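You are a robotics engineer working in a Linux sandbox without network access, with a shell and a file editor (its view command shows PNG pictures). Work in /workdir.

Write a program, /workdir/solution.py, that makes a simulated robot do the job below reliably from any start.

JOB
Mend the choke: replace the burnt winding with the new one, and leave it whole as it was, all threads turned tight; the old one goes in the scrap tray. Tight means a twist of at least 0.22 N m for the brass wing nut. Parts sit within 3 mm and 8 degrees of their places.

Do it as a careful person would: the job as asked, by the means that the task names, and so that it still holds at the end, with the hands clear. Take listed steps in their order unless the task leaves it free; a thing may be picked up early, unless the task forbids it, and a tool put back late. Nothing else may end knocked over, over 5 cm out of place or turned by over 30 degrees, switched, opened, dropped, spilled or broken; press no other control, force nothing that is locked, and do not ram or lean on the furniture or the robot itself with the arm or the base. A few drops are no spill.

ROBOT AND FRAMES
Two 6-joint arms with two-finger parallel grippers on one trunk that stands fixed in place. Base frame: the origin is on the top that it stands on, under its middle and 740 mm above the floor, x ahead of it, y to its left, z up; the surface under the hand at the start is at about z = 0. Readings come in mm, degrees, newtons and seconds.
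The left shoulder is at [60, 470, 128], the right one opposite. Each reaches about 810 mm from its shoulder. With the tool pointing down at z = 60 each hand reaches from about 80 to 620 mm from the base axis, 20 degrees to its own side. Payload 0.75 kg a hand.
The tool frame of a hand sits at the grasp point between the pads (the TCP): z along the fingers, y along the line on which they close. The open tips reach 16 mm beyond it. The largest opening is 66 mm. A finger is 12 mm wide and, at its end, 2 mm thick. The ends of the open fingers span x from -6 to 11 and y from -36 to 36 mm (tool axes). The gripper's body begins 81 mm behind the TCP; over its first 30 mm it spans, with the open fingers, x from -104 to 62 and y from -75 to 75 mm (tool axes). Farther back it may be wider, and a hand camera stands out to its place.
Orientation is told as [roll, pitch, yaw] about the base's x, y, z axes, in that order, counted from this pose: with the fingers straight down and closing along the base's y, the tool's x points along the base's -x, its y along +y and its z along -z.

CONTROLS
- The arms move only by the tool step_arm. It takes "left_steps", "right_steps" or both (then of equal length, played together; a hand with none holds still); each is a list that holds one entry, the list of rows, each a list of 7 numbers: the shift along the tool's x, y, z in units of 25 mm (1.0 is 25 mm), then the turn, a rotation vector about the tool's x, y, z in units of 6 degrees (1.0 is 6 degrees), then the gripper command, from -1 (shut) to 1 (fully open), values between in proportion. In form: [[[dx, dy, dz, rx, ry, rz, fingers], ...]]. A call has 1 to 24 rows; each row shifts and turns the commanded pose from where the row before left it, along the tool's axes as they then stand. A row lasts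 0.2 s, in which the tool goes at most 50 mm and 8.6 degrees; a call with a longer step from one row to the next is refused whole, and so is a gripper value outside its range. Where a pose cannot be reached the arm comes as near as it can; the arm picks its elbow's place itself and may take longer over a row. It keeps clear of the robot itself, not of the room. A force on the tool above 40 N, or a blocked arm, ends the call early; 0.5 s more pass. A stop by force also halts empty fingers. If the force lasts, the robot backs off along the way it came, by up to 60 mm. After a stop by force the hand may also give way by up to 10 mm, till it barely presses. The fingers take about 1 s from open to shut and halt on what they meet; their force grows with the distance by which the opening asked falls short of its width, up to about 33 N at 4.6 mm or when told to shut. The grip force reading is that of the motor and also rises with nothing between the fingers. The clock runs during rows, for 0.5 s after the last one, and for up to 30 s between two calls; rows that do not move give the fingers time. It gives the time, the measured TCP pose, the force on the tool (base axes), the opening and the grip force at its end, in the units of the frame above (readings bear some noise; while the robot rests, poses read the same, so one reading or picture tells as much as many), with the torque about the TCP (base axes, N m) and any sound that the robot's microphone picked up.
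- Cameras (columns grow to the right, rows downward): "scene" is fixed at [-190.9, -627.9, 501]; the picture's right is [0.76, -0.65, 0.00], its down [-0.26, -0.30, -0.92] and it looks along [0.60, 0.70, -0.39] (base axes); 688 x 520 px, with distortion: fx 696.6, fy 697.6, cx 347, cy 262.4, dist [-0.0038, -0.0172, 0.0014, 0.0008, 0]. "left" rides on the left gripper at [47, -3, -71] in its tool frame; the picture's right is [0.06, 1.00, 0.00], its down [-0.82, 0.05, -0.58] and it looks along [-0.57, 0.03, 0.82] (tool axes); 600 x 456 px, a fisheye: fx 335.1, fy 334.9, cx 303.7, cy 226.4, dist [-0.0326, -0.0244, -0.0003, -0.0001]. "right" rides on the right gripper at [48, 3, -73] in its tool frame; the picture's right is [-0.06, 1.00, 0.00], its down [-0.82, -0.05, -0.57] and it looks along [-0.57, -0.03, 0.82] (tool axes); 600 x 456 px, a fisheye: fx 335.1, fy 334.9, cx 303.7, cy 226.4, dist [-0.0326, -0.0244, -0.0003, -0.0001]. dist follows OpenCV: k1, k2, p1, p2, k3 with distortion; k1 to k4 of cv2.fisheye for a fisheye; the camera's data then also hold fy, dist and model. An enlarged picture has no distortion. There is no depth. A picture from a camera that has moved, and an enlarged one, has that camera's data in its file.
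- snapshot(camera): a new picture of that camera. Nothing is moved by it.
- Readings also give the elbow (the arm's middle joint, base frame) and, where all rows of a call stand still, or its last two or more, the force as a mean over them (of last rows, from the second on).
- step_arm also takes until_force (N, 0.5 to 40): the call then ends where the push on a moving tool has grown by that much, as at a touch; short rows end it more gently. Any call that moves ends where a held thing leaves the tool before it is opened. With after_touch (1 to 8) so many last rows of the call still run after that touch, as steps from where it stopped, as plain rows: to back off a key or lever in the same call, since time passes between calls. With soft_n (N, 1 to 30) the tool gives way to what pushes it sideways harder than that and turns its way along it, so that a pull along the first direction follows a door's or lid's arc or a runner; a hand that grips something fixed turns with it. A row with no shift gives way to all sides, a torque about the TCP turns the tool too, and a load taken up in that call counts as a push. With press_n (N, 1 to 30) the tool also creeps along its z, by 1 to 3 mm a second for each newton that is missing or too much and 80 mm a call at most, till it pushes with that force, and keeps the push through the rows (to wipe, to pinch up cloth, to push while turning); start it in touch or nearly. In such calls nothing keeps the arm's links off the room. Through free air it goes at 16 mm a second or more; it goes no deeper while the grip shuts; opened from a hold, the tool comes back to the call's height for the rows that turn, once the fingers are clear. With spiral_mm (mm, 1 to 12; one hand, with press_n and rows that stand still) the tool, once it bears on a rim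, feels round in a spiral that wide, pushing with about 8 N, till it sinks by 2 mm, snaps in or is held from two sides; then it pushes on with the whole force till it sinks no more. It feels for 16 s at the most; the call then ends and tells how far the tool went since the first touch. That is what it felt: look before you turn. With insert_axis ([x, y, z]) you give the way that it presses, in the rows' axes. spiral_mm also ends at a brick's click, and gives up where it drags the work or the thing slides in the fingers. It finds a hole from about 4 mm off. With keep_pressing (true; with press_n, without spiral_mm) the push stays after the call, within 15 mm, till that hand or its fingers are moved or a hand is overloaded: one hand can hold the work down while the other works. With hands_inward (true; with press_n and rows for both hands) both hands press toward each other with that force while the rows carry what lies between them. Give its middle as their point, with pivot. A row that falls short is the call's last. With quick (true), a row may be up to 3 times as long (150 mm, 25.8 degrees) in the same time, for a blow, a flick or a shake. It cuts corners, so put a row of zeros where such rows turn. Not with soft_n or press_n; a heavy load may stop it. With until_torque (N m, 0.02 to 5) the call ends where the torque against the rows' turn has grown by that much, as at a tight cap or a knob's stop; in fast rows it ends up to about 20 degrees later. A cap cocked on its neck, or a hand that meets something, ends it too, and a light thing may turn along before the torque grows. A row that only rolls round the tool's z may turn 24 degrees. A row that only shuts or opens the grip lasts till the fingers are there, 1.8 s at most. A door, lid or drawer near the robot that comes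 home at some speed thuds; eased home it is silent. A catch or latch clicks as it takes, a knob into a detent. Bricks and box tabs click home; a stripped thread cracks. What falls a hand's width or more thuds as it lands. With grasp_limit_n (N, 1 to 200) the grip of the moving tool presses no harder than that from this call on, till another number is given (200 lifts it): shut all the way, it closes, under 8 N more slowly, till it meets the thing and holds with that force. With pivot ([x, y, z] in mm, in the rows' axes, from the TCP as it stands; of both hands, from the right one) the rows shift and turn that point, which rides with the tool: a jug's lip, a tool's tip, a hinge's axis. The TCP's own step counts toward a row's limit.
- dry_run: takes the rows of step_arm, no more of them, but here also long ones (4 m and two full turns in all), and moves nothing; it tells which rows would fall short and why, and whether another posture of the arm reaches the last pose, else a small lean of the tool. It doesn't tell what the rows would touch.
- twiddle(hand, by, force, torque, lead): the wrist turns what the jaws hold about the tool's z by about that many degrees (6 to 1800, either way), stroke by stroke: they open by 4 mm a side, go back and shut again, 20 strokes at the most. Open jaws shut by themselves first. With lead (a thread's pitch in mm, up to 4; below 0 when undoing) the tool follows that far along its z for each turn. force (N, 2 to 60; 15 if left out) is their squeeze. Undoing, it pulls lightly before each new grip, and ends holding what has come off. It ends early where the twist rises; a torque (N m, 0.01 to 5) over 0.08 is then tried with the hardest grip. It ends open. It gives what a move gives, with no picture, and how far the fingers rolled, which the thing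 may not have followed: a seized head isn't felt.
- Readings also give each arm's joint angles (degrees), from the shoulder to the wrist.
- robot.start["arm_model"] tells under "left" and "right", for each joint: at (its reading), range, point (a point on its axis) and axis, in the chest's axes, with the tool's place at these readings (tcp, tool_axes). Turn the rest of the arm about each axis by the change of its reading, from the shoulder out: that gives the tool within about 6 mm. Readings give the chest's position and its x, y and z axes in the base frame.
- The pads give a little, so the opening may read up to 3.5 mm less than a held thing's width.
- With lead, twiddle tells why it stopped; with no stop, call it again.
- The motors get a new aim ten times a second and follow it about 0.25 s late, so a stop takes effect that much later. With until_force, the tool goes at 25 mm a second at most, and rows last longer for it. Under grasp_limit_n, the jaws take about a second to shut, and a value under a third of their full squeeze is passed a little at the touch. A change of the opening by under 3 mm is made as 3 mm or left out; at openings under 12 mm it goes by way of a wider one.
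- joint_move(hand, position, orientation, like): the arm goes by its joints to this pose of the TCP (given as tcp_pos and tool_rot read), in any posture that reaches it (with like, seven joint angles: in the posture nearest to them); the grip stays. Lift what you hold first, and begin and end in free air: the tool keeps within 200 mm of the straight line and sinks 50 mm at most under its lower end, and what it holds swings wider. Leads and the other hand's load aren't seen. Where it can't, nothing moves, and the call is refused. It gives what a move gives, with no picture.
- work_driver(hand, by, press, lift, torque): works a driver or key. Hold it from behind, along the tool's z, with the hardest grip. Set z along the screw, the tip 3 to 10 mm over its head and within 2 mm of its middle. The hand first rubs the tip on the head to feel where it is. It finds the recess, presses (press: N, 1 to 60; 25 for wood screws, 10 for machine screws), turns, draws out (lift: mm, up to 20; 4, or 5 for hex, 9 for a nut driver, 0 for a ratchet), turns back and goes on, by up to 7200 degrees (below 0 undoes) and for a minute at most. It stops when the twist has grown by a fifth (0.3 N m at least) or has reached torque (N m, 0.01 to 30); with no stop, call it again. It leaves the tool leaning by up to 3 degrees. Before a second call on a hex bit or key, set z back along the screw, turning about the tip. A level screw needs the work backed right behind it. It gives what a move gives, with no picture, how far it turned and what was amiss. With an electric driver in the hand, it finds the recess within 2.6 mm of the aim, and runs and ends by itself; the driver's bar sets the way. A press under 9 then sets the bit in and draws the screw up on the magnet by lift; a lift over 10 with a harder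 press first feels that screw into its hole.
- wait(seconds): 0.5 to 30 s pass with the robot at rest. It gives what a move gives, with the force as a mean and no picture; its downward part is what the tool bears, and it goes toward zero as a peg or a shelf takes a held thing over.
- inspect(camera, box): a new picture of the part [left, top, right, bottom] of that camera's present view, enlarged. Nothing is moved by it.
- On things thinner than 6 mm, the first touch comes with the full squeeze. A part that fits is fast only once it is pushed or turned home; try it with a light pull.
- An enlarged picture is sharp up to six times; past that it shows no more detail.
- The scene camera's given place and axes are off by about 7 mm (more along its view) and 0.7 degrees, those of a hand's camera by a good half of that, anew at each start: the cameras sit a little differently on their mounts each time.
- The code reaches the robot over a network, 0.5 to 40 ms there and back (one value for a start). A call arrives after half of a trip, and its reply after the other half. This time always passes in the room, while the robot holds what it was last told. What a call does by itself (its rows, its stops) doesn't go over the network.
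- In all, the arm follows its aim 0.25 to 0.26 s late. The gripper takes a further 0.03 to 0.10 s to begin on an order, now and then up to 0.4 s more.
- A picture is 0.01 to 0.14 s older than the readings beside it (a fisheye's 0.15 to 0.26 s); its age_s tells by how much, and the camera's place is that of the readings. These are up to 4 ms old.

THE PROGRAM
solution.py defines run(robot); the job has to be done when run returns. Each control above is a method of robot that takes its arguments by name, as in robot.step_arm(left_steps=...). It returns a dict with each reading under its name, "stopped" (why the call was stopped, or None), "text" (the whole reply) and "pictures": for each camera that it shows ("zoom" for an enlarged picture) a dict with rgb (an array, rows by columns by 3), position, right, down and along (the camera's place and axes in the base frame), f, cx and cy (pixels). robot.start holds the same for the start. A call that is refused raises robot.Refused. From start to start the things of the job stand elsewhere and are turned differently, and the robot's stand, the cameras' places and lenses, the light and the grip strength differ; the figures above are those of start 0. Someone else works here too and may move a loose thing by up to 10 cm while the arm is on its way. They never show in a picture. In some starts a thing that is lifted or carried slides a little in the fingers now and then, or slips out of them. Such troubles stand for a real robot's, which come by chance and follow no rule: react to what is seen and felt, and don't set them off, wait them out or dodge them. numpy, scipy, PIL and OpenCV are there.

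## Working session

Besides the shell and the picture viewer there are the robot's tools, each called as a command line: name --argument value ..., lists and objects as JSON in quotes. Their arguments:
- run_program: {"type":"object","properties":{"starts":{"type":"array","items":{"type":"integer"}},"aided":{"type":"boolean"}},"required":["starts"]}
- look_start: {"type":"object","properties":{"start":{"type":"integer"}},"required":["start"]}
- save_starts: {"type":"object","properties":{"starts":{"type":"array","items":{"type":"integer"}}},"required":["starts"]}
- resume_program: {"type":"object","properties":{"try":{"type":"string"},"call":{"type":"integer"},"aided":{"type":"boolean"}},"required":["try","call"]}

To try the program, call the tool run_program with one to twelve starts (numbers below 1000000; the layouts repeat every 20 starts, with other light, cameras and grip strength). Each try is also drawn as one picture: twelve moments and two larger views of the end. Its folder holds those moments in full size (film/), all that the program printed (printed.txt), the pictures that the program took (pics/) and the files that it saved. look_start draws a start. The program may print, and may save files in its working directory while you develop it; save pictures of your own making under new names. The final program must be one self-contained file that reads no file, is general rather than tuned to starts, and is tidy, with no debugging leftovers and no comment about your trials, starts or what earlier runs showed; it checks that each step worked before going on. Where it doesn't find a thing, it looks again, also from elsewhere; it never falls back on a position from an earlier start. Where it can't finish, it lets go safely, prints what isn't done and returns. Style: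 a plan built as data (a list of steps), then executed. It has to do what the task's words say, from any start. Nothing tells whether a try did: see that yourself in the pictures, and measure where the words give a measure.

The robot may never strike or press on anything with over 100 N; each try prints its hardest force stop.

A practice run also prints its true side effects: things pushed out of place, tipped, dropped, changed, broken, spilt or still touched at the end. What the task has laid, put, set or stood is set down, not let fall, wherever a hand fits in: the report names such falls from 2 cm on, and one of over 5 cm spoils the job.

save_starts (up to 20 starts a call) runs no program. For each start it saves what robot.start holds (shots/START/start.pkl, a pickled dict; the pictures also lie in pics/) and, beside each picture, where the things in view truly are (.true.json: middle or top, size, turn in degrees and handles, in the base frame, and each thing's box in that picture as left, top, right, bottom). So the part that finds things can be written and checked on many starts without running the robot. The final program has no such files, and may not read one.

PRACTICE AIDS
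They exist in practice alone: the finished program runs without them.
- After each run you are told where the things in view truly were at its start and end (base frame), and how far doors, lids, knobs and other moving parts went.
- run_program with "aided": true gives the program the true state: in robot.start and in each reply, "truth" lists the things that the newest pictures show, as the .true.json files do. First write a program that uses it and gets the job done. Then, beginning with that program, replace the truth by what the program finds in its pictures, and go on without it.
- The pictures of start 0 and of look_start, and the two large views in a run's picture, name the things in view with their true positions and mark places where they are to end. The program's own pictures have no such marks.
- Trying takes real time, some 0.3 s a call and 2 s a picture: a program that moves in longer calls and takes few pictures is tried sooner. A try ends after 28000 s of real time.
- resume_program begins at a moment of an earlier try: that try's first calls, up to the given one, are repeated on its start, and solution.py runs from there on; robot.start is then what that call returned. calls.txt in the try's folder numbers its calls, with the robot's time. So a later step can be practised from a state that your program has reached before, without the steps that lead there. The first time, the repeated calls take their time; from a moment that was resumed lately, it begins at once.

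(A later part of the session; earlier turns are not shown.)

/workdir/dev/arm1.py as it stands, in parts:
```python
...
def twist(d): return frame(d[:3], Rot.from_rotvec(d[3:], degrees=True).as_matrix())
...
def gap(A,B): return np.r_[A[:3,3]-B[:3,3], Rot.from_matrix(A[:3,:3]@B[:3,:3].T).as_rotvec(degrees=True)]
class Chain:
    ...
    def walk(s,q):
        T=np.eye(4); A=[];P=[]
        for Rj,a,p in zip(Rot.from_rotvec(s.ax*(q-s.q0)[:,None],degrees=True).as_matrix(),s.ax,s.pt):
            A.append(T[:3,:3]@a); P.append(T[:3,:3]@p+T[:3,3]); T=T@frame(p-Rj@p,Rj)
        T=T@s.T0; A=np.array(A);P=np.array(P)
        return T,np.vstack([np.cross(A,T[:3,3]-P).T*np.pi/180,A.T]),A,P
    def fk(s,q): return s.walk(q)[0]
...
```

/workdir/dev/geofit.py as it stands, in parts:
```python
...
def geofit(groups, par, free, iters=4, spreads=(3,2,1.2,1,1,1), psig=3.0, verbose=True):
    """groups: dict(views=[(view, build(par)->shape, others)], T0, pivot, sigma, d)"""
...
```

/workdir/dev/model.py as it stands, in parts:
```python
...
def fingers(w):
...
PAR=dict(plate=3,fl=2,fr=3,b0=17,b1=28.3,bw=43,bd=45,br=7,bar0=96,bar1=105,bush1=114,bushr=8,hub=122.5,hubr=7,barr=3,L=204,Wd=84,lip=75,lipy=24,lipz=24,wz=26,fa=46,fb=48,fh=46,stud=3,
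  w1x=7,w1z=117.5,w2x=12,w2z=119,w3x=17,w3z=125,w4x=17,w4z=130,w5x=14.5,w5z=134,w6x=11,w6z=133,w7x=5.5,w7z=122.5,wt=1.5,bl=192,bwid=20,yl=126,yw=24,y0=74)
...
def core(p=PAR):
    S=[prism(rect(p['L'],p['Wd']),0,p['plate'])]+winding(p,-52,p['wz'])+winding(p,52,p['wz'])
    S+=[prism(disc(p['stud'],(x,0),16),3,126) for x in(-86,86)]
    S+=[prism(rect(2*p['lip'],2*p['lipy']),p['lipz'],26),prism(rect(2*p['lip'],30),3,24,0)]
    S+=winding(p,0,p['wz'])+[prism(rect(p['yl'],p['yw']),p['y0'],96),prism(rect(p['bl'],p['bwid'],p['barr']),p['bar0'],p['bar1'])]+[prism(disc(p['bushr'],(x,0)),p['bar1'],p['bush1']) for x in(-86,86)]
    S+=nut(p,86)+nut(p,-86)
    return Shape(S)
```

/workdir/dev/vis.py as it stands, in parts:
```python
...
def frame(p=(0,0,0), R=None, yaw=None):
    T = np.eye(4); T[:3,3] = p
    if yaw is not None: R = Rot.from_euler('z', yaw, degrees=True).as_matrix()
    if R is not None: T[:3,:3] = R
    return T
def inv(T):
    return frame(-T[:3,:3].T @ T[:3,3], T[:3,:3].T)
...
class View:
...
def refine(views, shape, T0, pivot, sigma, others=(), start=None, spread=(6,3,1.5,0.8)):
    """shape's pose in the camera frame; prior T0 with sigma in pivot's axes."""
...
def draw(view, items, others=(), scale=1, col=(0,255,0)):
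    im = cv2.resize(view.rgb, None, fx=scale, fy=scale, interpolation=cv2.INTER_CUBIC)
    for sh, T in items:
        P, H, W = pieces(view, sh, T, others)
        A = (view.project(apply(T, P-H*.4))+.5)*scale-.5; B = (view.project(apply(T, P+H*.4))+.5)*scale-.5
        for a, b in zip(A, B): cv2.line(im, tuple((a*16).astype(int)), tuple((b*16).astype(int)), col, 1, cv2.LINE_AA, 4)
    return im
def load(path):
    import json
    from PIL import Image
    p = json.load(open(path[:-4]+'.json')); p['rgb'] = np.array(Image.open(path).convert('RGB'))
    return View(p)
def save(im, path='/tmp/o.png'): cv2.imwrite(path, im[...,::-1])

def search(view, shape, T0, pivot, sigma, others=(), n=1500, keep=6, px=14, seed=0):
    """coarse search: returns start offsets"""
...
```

```bash
cd /workdir; cat > /tmp/t2.py <<'EOF'
import sys; sys.path.insert(0,'/workdir/dev')
from geofit import *; from base import rpy2R
from model import *
import pickle,time
np.set_printoptions(precision=2,suppress=True,linewidth=200)
out=pickle.load(open('/tmp/fits.pkl','rb'))
groups=[]
C=core()
for key in [(3,'left'),(3,'right'),(0,'right')]:
    for x in out[key][1:13:2]+out[key][-16::3]:
        groups.append(dict(T0=x['T'],pivot=x['piv'],sigma=[5,5,5,2,2,2],d=np.zeros(6),views=[(View(x['e']['pic']),core,[(fingers(66)[0],x['TC'],1.5)])]))
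d='/workdir/runs/003_start3/pics/'; W=frame([370,70,0],yaw=-90); TC=out[3,'left'][0]['TC']; oth=[(fingers(66)[0],TC,1.5)]
V=[load(d+'%03d_zoom.png'%i) for i in (1,2,3)]; T0=inv(V[0].T)@W
groups.append(dict(T0=T0,pivot=frame(T0[:3,3]),sigma=[15,15,10,1,1,1],d=np.array([-7.97,2.18,0.62,0.11,-0.21,0.59]),views=[(v,core,()) for v in V]))
for a,zs in ((8,(9,10)),(12,(13,)),(18,(19,20))):
    v=load(d+'%03d_left.png'%a); T0=inv(v.T)@W; piv=TC@frame([0,0,-150]); sig=[8,8,8,3,3,2]
    f=max([refine([v],C,T0,piv,sig,oth,start=search(v,C,T0,piv,sig,oth,n=3000,seed=s)[0]) for s in range(5)],key=lambda f:f[2]); print(f[2])
    groups.append(dict(T0=f[0],pivot=piv,sigma=sig,d=np.zeros(6),views=[(v,core,oth)]+[(load(d+'%03d_zoom.png'%z),core,oth) for z in zs]))
free=[k for k in PAR if k not in('fa','fb','fh','wz','L','yl')]
par=geofit(groups,PAR,free,iters=7,spreads=(8,6,4,3,2,1.5,1),psig=1.5)
pickle.dump((par,[g['T'] for g in groups[-4:]]),open('/tmp/par.pkl','wb'))
g=groups[-3]; g2=groups[-4]
save(np.hstack([draw(g['views'][1][0],[(core(par),g['T'])],scale=1.5),draw(g2['views'][1][0],[(core(par),g2['T'])],scale=2)[:900,300:1000]]))
EOF
time OMP_NUM_THREADS=1 python3 /tmp/t2.py
```

```text
0.6836401309004265
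0.653078697941852
0.750655147171254
plate=3.85(0.02) fl=2.27(0.01) fr=2.66(0.07) b0=16.59(0.02) b1=29.88(0.03) bw=43.95(0.05) bd=46.05(0.06) br=8.43(0.09) bar0=96.27(0.02) bar1=105.25(0.02) bush1=114.45(0.02) bushr=7.87(0.01) hub=122.91(0.03) hubr=7.01(0.02) barr=3.08(0.12) Wd=82.71(0.04) lip=75.05(0.03) lipy=23.52(0.03) lipz=23.82(0.03) stud=2.90(0.01) w1x=6.86(0.07) w1z=117.27(0.04) w2x=12.56(0.08) w2z=119.21(0.05) w3x=16.55(0.05) w3z=125.21(0.11) w4x=16.65(0.04) w4z=130.76(0.09) w5x=14.47(0.04) w5z=133.53(0.04) w6x=10.04(0.04) w6z=132.58(0.05) w7x=4.92(0.07) w7z=122.53(0.15) wt=1.55(0.02) bl=191.72(0.06) bwid=20.11(0.02) yw=22.90(0.05) y0=73.62(0.02) score 0.654
real	1m11.429s
user	1m9.547s
sys	0m0.901s
```

View /tmp/o.png

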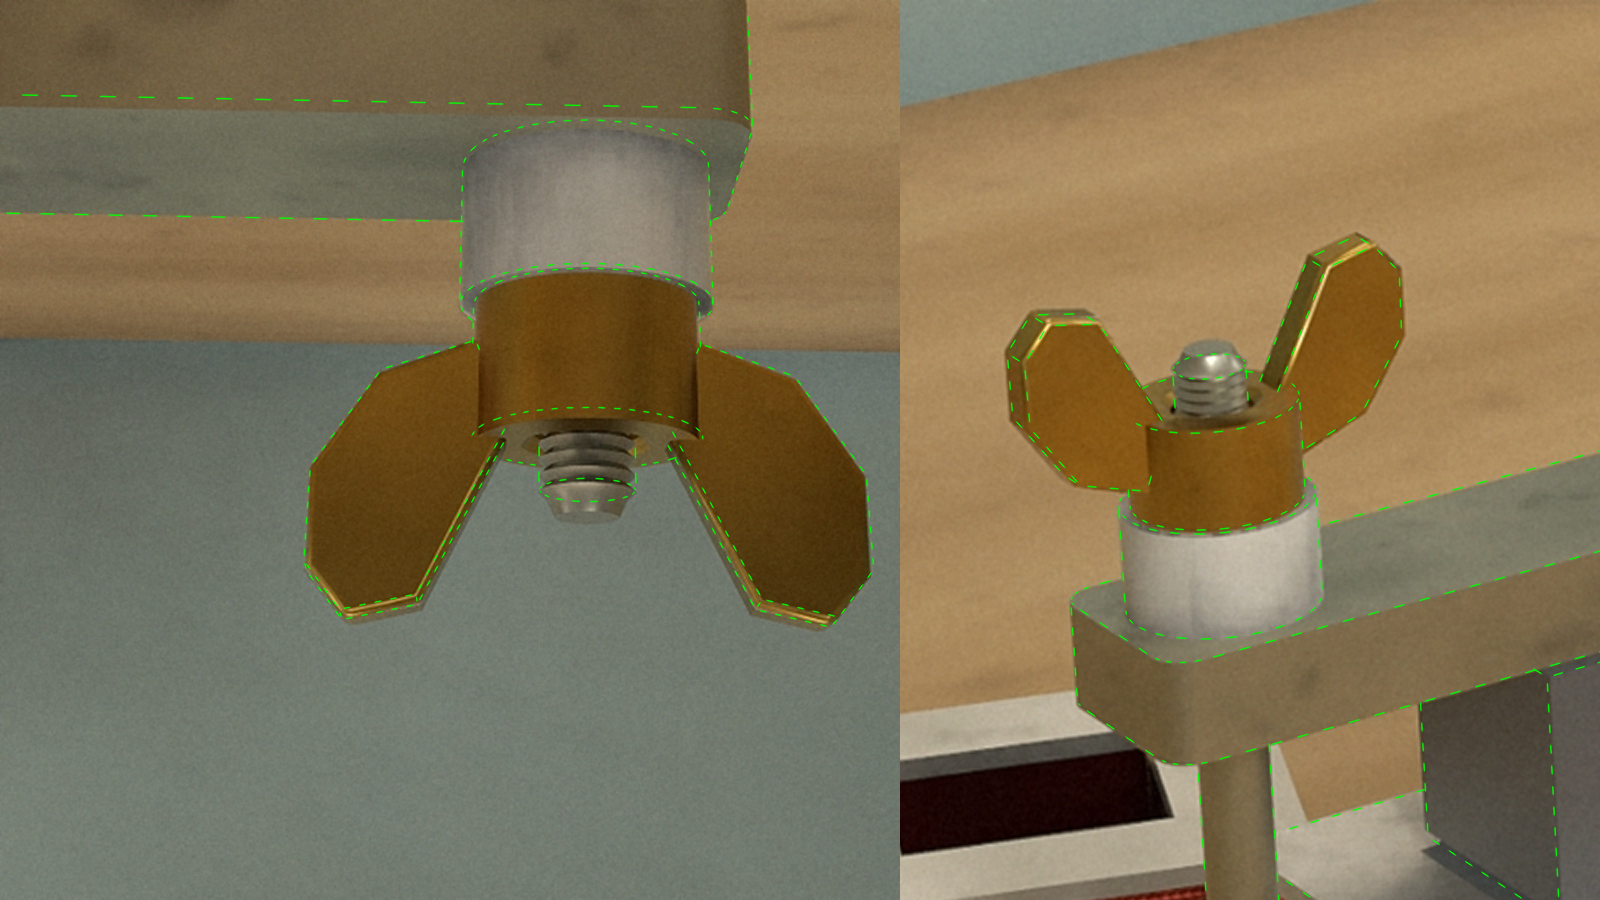

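```bash
cd /workdir; cat > /tmp/t3.py <<'EOF'
import sys; sys.path.insert(0,'/workdir/dev')
from arm1 import *; from plot import *
np.set_printoptions(precision=2,suppress=True,linewidth=200)
out=pickle.load(open('/tmp/fits.pkl','rb'))
pan=[]
for (st,h),res in out.items():
    D=pickle.load(open(f'runs/005_start{st}/log.pkl','rb')); K=Chain(D['model'][h],np.array([0,0,128.]))
    if st==3 and h=='left':
        for x in res: print(x['e']['tag'],x['e']['q'].round(0),gap(x['true'],x['read']))
    # tool offset from roll
    R=[x for x in res if x['e']['tag']=='roll']
    A=[];b=[]
    for x in R:
        g=gap(x['true'],x['read']); Rm=x['read'][:3,:3]
        A.append(np.block([[np.eye(3),np.zeros((3,3)),Rm[:,:2],np.zeros((3,2))],[np.zeros((3,3)),np.eye(3),np.zeros((3,2)),Rm[:,:2]]]));b.append(g)
    A=np.vstack(A);b=np.concatenate(b);s=np.linalg.lstsq(A,b,rcond=None)[0]
    print(st,h,s,(A@s-b).reshape(-1,6).std(0))
EOF
python3 /tmp/t3.py
```

```text
go [45. 16. 79.  0. 85. 45.] [-2.09 -0.38 -0.9   2.16 -2.62 -1.56]
roll [ 45.  16.  79.   1.  85. -90.] [ 5.94  1.63  0.37  2.59 -2.5  -1.5 ]
roll [ 45.  16.  79.   1.  85. -45.] [ 3.01  3.75  0.88  2.61 -2.79 -1.47]
roll [45. 16. 78.  1. 85. -0.] [-1.1   2.26  0.37  2.56 -2.48 -1.43]
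roll [45. 16. 79.  1. 85. 45.] [-3.01 -1.22 -0.55  2.17 -2.34 -1.59]
roll [45. 16. 78.  1. 85. 90.] [-0.7  -3.98 -1.7   1.58 -2.66 -1.44]
roll [ 45.  16.  79.   1.  85. 135.] [ 1.81 -7.08 -0.35  2.43 -2.79 -1.37]
roll [ 45.  16.  79.   1.  85. 170.] [ 4.95 -5.95 -0.72  2.46 -2.77 -1.54]
roll [45. 16. 79.  1. 85. 90.] [-1.45 -4.7  -1.03  2.08 -2.49 -1.34]
roll [45. 16. 79.  1. 85. -0.] [-1.25  2.06 -0.11  2.52 -2.41 -1.36]
roll [ 45.  16.  79.   1.  85. -90.] [ 5.97  1.67  0.28  2.7  -2.56 -1.53]
roll [  45.   16.   79.    1.   85. -160.] [ 6.59 -3.94 -0.54  2.25 -2.66 -1.43]
roll [ 45.  16.  79.   0.  85. -45.] [ 2.2   3.63  0.86  2.61 -2.6  -1.43]
go [45. 16. 78.  0. 85. 45.] [-2.48 -0.71 -0.26  2.23 -2.63 -1.51]
fine [45. 16. 80.  0. 84. 45.] [-2.43 -1.4  -0.92  1.89 -2.45 -1.58]
fine [45. 17. 78.  0. 85. 45.] [-2.51 -0.7  -0.34  2.33 -2.72 -1.44]
fine [45. 17. 78.  0. 85. 45.] [-2.37 -1.05 -0.92  1.97 -2.58 -1.47]
fine [45. 16. 80.  0. 85. 45.] [-2.7  -1.1  -0.67  2.03 -2.39 -1.5 ]
fine [45. 16. 79.  0. 85. 45.] [-2.61 -1.09 -0.76  2.03 -2.39 -1.54]
fine [45. 17. 78.  0. 85. 45.] [-2.91 -1.19 -0.32  2.19 -2.52 -1.41]
fine [46. 16. 79.  0. 85. 45.] [-2.6  -1.15 -0.64  2.1  -2.41 -1.43]
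fine [45. 16. 78.  0. 86. 45.] [-2.68 -0.97 -0.86  2.02 -2.42 -1.48]
fine [45. 16. 78.  0. 85. 45.] [-2.58 -1.07 -0.92  1.97 -2.34 -1.54]
fine [46. 16. 78.  0. 86. 45.] [-2.59 -0.73 -0.65  1.98 -2.4  -1.52]
fine [46. 17. 78.  0. 85. 45.] [-2.97 -1.49 -0.26  2.09 -2.5  -1.47]
fine [45. 16. 78.  0. 86. 45.] [-2.03 -0.53 -1.08  2.15 -2.6  -1.51]
rand [ 57.   7.  88.  -0.  80. 106.] [-0.18 -5.35 -0.23  1.44 -2.74 -1.38]
rand [54. 25. 58.  0. 97. 89.] [-2.77 -5.07 -0.81  1.55 -2.79 -0.77]
rand [53.  6. 87. -3. 90. 96.] [-0.17 -5.68  0.5   2.   -2.55 -1.09]
rand [ 60.  30.  50.   1. 105.  56.] [-2.33 -1.89 -1.2   1.2  -2.27 -0.67]
rand [ 60.  33.  46.  -0. 105.  29.] [-2.32  0.58 -0.62  1.17 -2.65 -0.62]
rand [56. 10. 81. -5. 90. 54.] [-0.09 -1.14  0.33  1.41 -2.16 -1.22]
rand [ 50.  20.  68.   1.  87. 108.] [-0.89 -6.45 -1.23  1.97 -2.57 -0.97]
rand [42. 13. 78.  3. 92.  2.] [-1.77  2.25  1.04  2.73 -2.27 -0.99]
rand [ 53.  34.  44.   2. 100.  28.] [-3.02  0.75 -1.51  1.54 -2.62 -0.4 ]
rand [53. 25. 63.  2. 88. 42.] [-3.2  -1.08 -1.42  1.75 -2.65 -1.08]
rand [55. 10. 84. -0. 88. 45.] [-0.86 -0.73  0.13  1.91 -2.31 -1.31]
rand [46. 18. 69.  2. 93.  4.] [-1.67  1.38 -0.51  2.46 -2.52 -0.93]
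low [63. 18. 98.  0. 64. 63.] [-2.89 -2.66 -0.84  1.09 -2.43 -2.56]
low [65. 15. 98. -0. 66. 64.] [-2.78 -2.33 -0.94  1.13 -2.73 -2.29]
low [64. 19. 95.  0. 65. 64.] [-2.89 -2.73 -1.01  0.95 -2.62 -2.44]
low [ 62.  11. 108.  -0.  61.  62.] [-2.08 -2.46 -0.44  1.21 -2.35 -2.53]
3 left [ 2.27 -1.5  -0.18  2.37 -2.61 -1.45  4.98  0.31  0.13  0.2 ] [0.31 0.32 0.78 0.2  0.13 0.07]
3 right [-1.86  4.09 -0.21 -1.12 -2.43  4.28  5.06 -0.24 -0.24  0.09] [0.18 0.14 1.12 0.07 0.05 0.06]
0 left [ 7.93  7.94 -1.21  5.15 -1.33 -0.63  5.47  0.21  0.09  0.14] [0.25 0.34 1.15 0.11 0.13 0.08]
0 right [ 2.39 -2.18  0.18 -1.87 -0.59 -0.28  4.93  0.02 -0.23  0.19] [0.32 0.39 0.87 0.11 0.12 0.12]
12 left [ 2.15 -2.17 -1.76  2.67 -2.78  0.94  5.16  0.19 -0.02  0.04] [0.23 0.32 0.95 0.14 0.14 0.09]
12 right [ 0.67  1.32 -0.33 -1.44 -1.46  1.76  5.02 -0.   -0.22  0.12] [0.18 0.19 0.35 0.12 0.12 0.05]
```

```bash
cd /workdir; cat > /tmp/t3.py <<'EOF'
import sys; sys.path.insert(0,'/workdir/dev')
from arm1 import *; from plot import *
from scipy.optimize import least_squares
np.set_printoptions(precision=2,suppress=True,linewidth=200)
out=pickle.load(open('/tmp/fits.pkl','rb'))
for (st,h),res in out.items():
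    D=pickle.load(open(f'runs/005_start{st}/log.pkl','rb')); K=Chain(D['model'][h],np.array([0,0,128.]))
    for mode in range(3):
        def f(x,raw=False):
            o=[]
            for e in res:
                q=e['e']['q']; T,J,A,P=K.walk(q)
                grav=J[2]*57.3/400
                dq=x[:6]+(mode==2)*np.r_[0,x[18]*grav[1],x[19]*grav[2],0,0,0]
                o.append(gap(e['true'],twist(x[6:12]*(mode>0))@K.fk(q+dq)@twist(np.r_[5,0,0,0,0,0]+x[12:18])))
            o=np.array(o)
            if raw: return o
            return np.r_[(o/[.5,.5,.7,.15,.15,.1]).ravel(),x[:6]/3,x[6:9]/10,x[9:12]/2,x[12:15]/.3,x[15:18]/.2,x[18:]/3]
        r=least_squares(f,np.zeros(20)); print(st,h,mode,r.x[:12],r.x[18:],f(r.x,True).std(0))
EOF
OMP_NUM_THREADS=1 python3 /tmp/t3.py
```

```text
3 left 0 [ 1.42  0.45 -0.55 -3.41 -0.04  0.27  0.    0.   -0.    0.    0.   -0.  ] [0. 0.] [0.61 0.42 0.49 0.18 0.2  0.1 ]
3 left 1 [ 1.01 -1.03 -0.31 -3.12 -0.11 -0.31 -1.95 -0.16 -9.2   1.2   0.62  0.15] [0. 0.] [0.39 0.36 0.49 0.18 0.16 0.09]
3 left 2 [ 1.02 -0.65 -0.63 -3.1  -0.17 -0.31 -1.97  0.21 -8.87  1.23  0.61  0.16] [ 0.28 -0.4 ] [0.39 0.35 0.52 0.17 0.15 0.09]
3 right 0 [ 1.28  0.41 -0.52 -2.59 -0.34 -3.76 -0.    0.   -0.   -0.   -0.    0.  ] [0. 0.] [0.47 0.4  1.94 0.16 0.19 0.11]
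3 right 1 [ 1.   -0.71 -0.35 -2.22 -0.78 -4.33 -2.53 -1.25 -7.76 -1.36  0.38 -0.41] [0. 0.] [0.32 0.3  1.96 0.15 0.14 0.09]
3 right 2 [ 0.98 -1.01  0.02 -2.22 -0.79 -4.34 -2.51 -1.09 -8.04 -1.36  0.37 -0.41] [-0.18  0.43] [0.31 0.3  1.95 0.16 0.14 0.09]
0 left 0 [ 0.22  1.88 -1.95 -3.86  3.41 -0.24  0.   -0.    0.   -0.    0.   -0.  ] [0. 0.] [0.91 1.58 0.94 0.19 0.2  0.11]
0 left 1 [  0.07  -1.51   0.31  -3.44   3.09   0.57   2.84   1.29 -12.27   1.62   0.52  -0.95] [0. 0.] [0.45 0.42 0.67 0.16 0.14 0.11]
0 left 2 [  0.07  -1.68   0.59  -3.46   3.13   0.57   2.81   1.03 -12.46   1.6    0.54  -0.96] [-0.11  0.36] [0.45 0.42 0.67 0.16 0.14 0.11]
0 right 0 [ 0.22  0.8  -1.07 -1.47  1.47  0.56  0.   -0.    0.   -0.   -0.   -0.  ] [0. 0.] [0.46 0.59 0.65 0.12 0.15 0.13]
0 right 1 [ 0.17 -0.5   0.14 -1.54  0.94  0.64 -0.07  1.15 -1.95 -0.55  0.4   0.1 ] [0. 0.] [0.37 0.33 0.6  0.11 0.14 0.13]
0 right 2 [ 0.16 -0.81  0.21 -1.55  0.96  0.65 -0.04  1.32 -2.18 -0.54  0.4   0.12] [-0.21  0.04] [0.36 0.34 0.6  0.11 0.14 0.13]
12 left 0 [ 1.34  1.17 -1.44 -3.71  0.68  1.86 -0.   -0.   -0.    0.    0.    0.  ] [0. 0.] [0.59 0.59 0.74 0.19 0.19 0.12]
12 left 1 [  0.91  -1.35  -0.24  -3.29   0.35   1.51  -1.33   0.14 -13.3    1.67   0.59  -0.02] [0. 0.] [0.27 0.38 0.71 0.16 0.15 0.1 ]
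12 left 2 [  0.9   -1.38   0.49  -3.31   0.36   1.5   -1.39  -0.02 -13.4    1.67   0.6   -0.01] [-0.01  0.98] [0.27 0.39 0.71 0.16 0.15 0.1 ]
12 right 0 [ 0.85  0.44 -0.5  -1.96  0.19 -0.84 -0.   -0.   -0.    0.    0.    0.  ] [0. 0.] [0.42 0.46 0.43 0.12 0.19 0.09]
12 right 1 [ 0.59 -0.55 -0.26 -1.66 -0.07 -1.27 -1.26 -0.74 -6.18 -1.01  0.36 -0.16] [0. 0.] [0.31 0.36 0.42 0.13 0.12 0.1 ]
12 right 2 [ 0.58 -0.66  0.48 -1.7   0.06 -1.3  -1.36 -0.31 -6.76 -0.98  0.39 -0.18] [-0.05  1.11] [0.31 0.34 0.45 0.13 0.12 0.1 ]
```

```bash
cd /workdir; cat > /tmp/t4.py <<'EOF'
import sys; sys.path.insert(0,'/workdir/dev')
from arm1 import *; from plot import *
np.set_printoptions(precision=2,suppress=True,linewidth=200)
runs=[]
for st in (3,0,12):
    D=pickle.load(open(f'runs/005_start{st}/log.pkl','rb'))
    for h in ('left','right'):
        K=Chain(D['model'][h],np.array([0,0,128.]))
        es=[e for e in D['log'] if e['h']==h and 'target' in e]
        # force-based analysis: e = cmd - q ; F = -pinv(Jp^T) K (e - sag)
        runs.append((st,h,K,es))
def feats(K,q):
    T,J,A,P=K.walk(q); 
    hor=lambda p,j: np.cross(A[j],p-P[j])[2]/400   # lever of gravity about joint j
    return T,J,np.array([hor(P[2],1),hor(P[4],1),hor(P[4],2)])
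rows=[];Y=[];Wt=[];meta=[]
n=len(runs)
for i,(st,h,K,es) in enumerate(runs):
    for e in es:
        T,J,g=feats(K,e['q']); mv=e['target']-e['q0']; real=e['q']-e['q0']
        S=np.eye(6); p=T[:3,3]-[300,0,150]; S[:3,3:]=-np.array([[0,-p[2],p[1]],[p[2],0,-p[0]],[-p[1],p[0],0]])*np.pi/180
        B=np.linalg.solve(J,S)
        for j in range(6):
            if abs(real[j])<0.25 or real[j]*mv[j]<0 or e['q'][2]<25: continue
            x=np.zeros(n*6+n*6+6+3); x[i*6:i*6+6]=B[j]; x[n*6+i*6+j]=-np.sign(mv[j]); x[n*12+j]=np.clip(mv[j],-20,20)/20
            if j==1: x[-3:-1]=g[:2]
            if j==2: x[-1]=g[2]
            rows.append(x);Y.append(e['q'][j]-e['peak'][j]);Wt.append(1 if e['tag'] in('fine','roll') else .5);meta.append((i,j,mv[j]))
A=np.array(rows);Y=np.array(Y);Wt=np.array(Wt);meta=np.array(meta)
x=np.linalg.lstsq(np.vstack([A*Wt[:,None],np.eye(A.shape[1])*.05]),np.r_[Y*Wt,np.zeros(A.shape[1])],rcond=None)[0]
for i,(st,h,K,es) in enumerate(runs): print(st,h,'G',x[i*6:i*6+6],'band',x[n*6+i*6:n*6+i*6+6])
print(x[n*12:]); r=Y-A@x
print([r[meta[:,1]==j].std().round(2) for j in range(6)],[r[(meta[:,1]==j)&(Wt==1)].std().round(2) for j in range(6)])
EOF
OMP_NUM_THREADS=1 python3 /tmp/t4.py
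```

```text
3 left G [ 0.84 -0.93  5.34 -0.55 -0.23 -0.05] band [0.15 1.01 0.42 0.12 0.18 0.13]
3 right G [ 1.18  2.62  5.84  0.83 -0.7   0.22] band [0.11 1.33 0.44 0.17 0.49 0.16]
0 left G [ 0.92 -1.57  7.13 -0.58 -0.51  0.07] band [0.16 1.04 0.43 0.15 0.23 0.12]
0 right G [ 1.5   1.84  2.95  0.33 -0.58 -0.02] band [0.1  1.03 0.29 0.14 0.16 0.16]
12 left G [-0.03 -1.16  6.78 -0.75 -0.36 -0.06] band [0.11 1.24 0.28 0.19 0.2  0.14]
12 right G [ 1.18  1.25  3.21  0.32 -0.26 -0.01] band [0.12 1.04 0.34 0.17 0.18 0.14]
[ 0.06 -0.13 -0.13 -0.41 -0.02 -0.05 -1.85  0.1  -0.61]
[np.float64(0.11), np.float64(0.22), np.float64(0.27), np.float64(0.12), np.float64(0.2), np.float64(0.16)] [np.float64(0.05), np.float64(0.16), np.float64(0.19), np.float64(0.08), np.float64(0.14), np.float64(0.14)]
```

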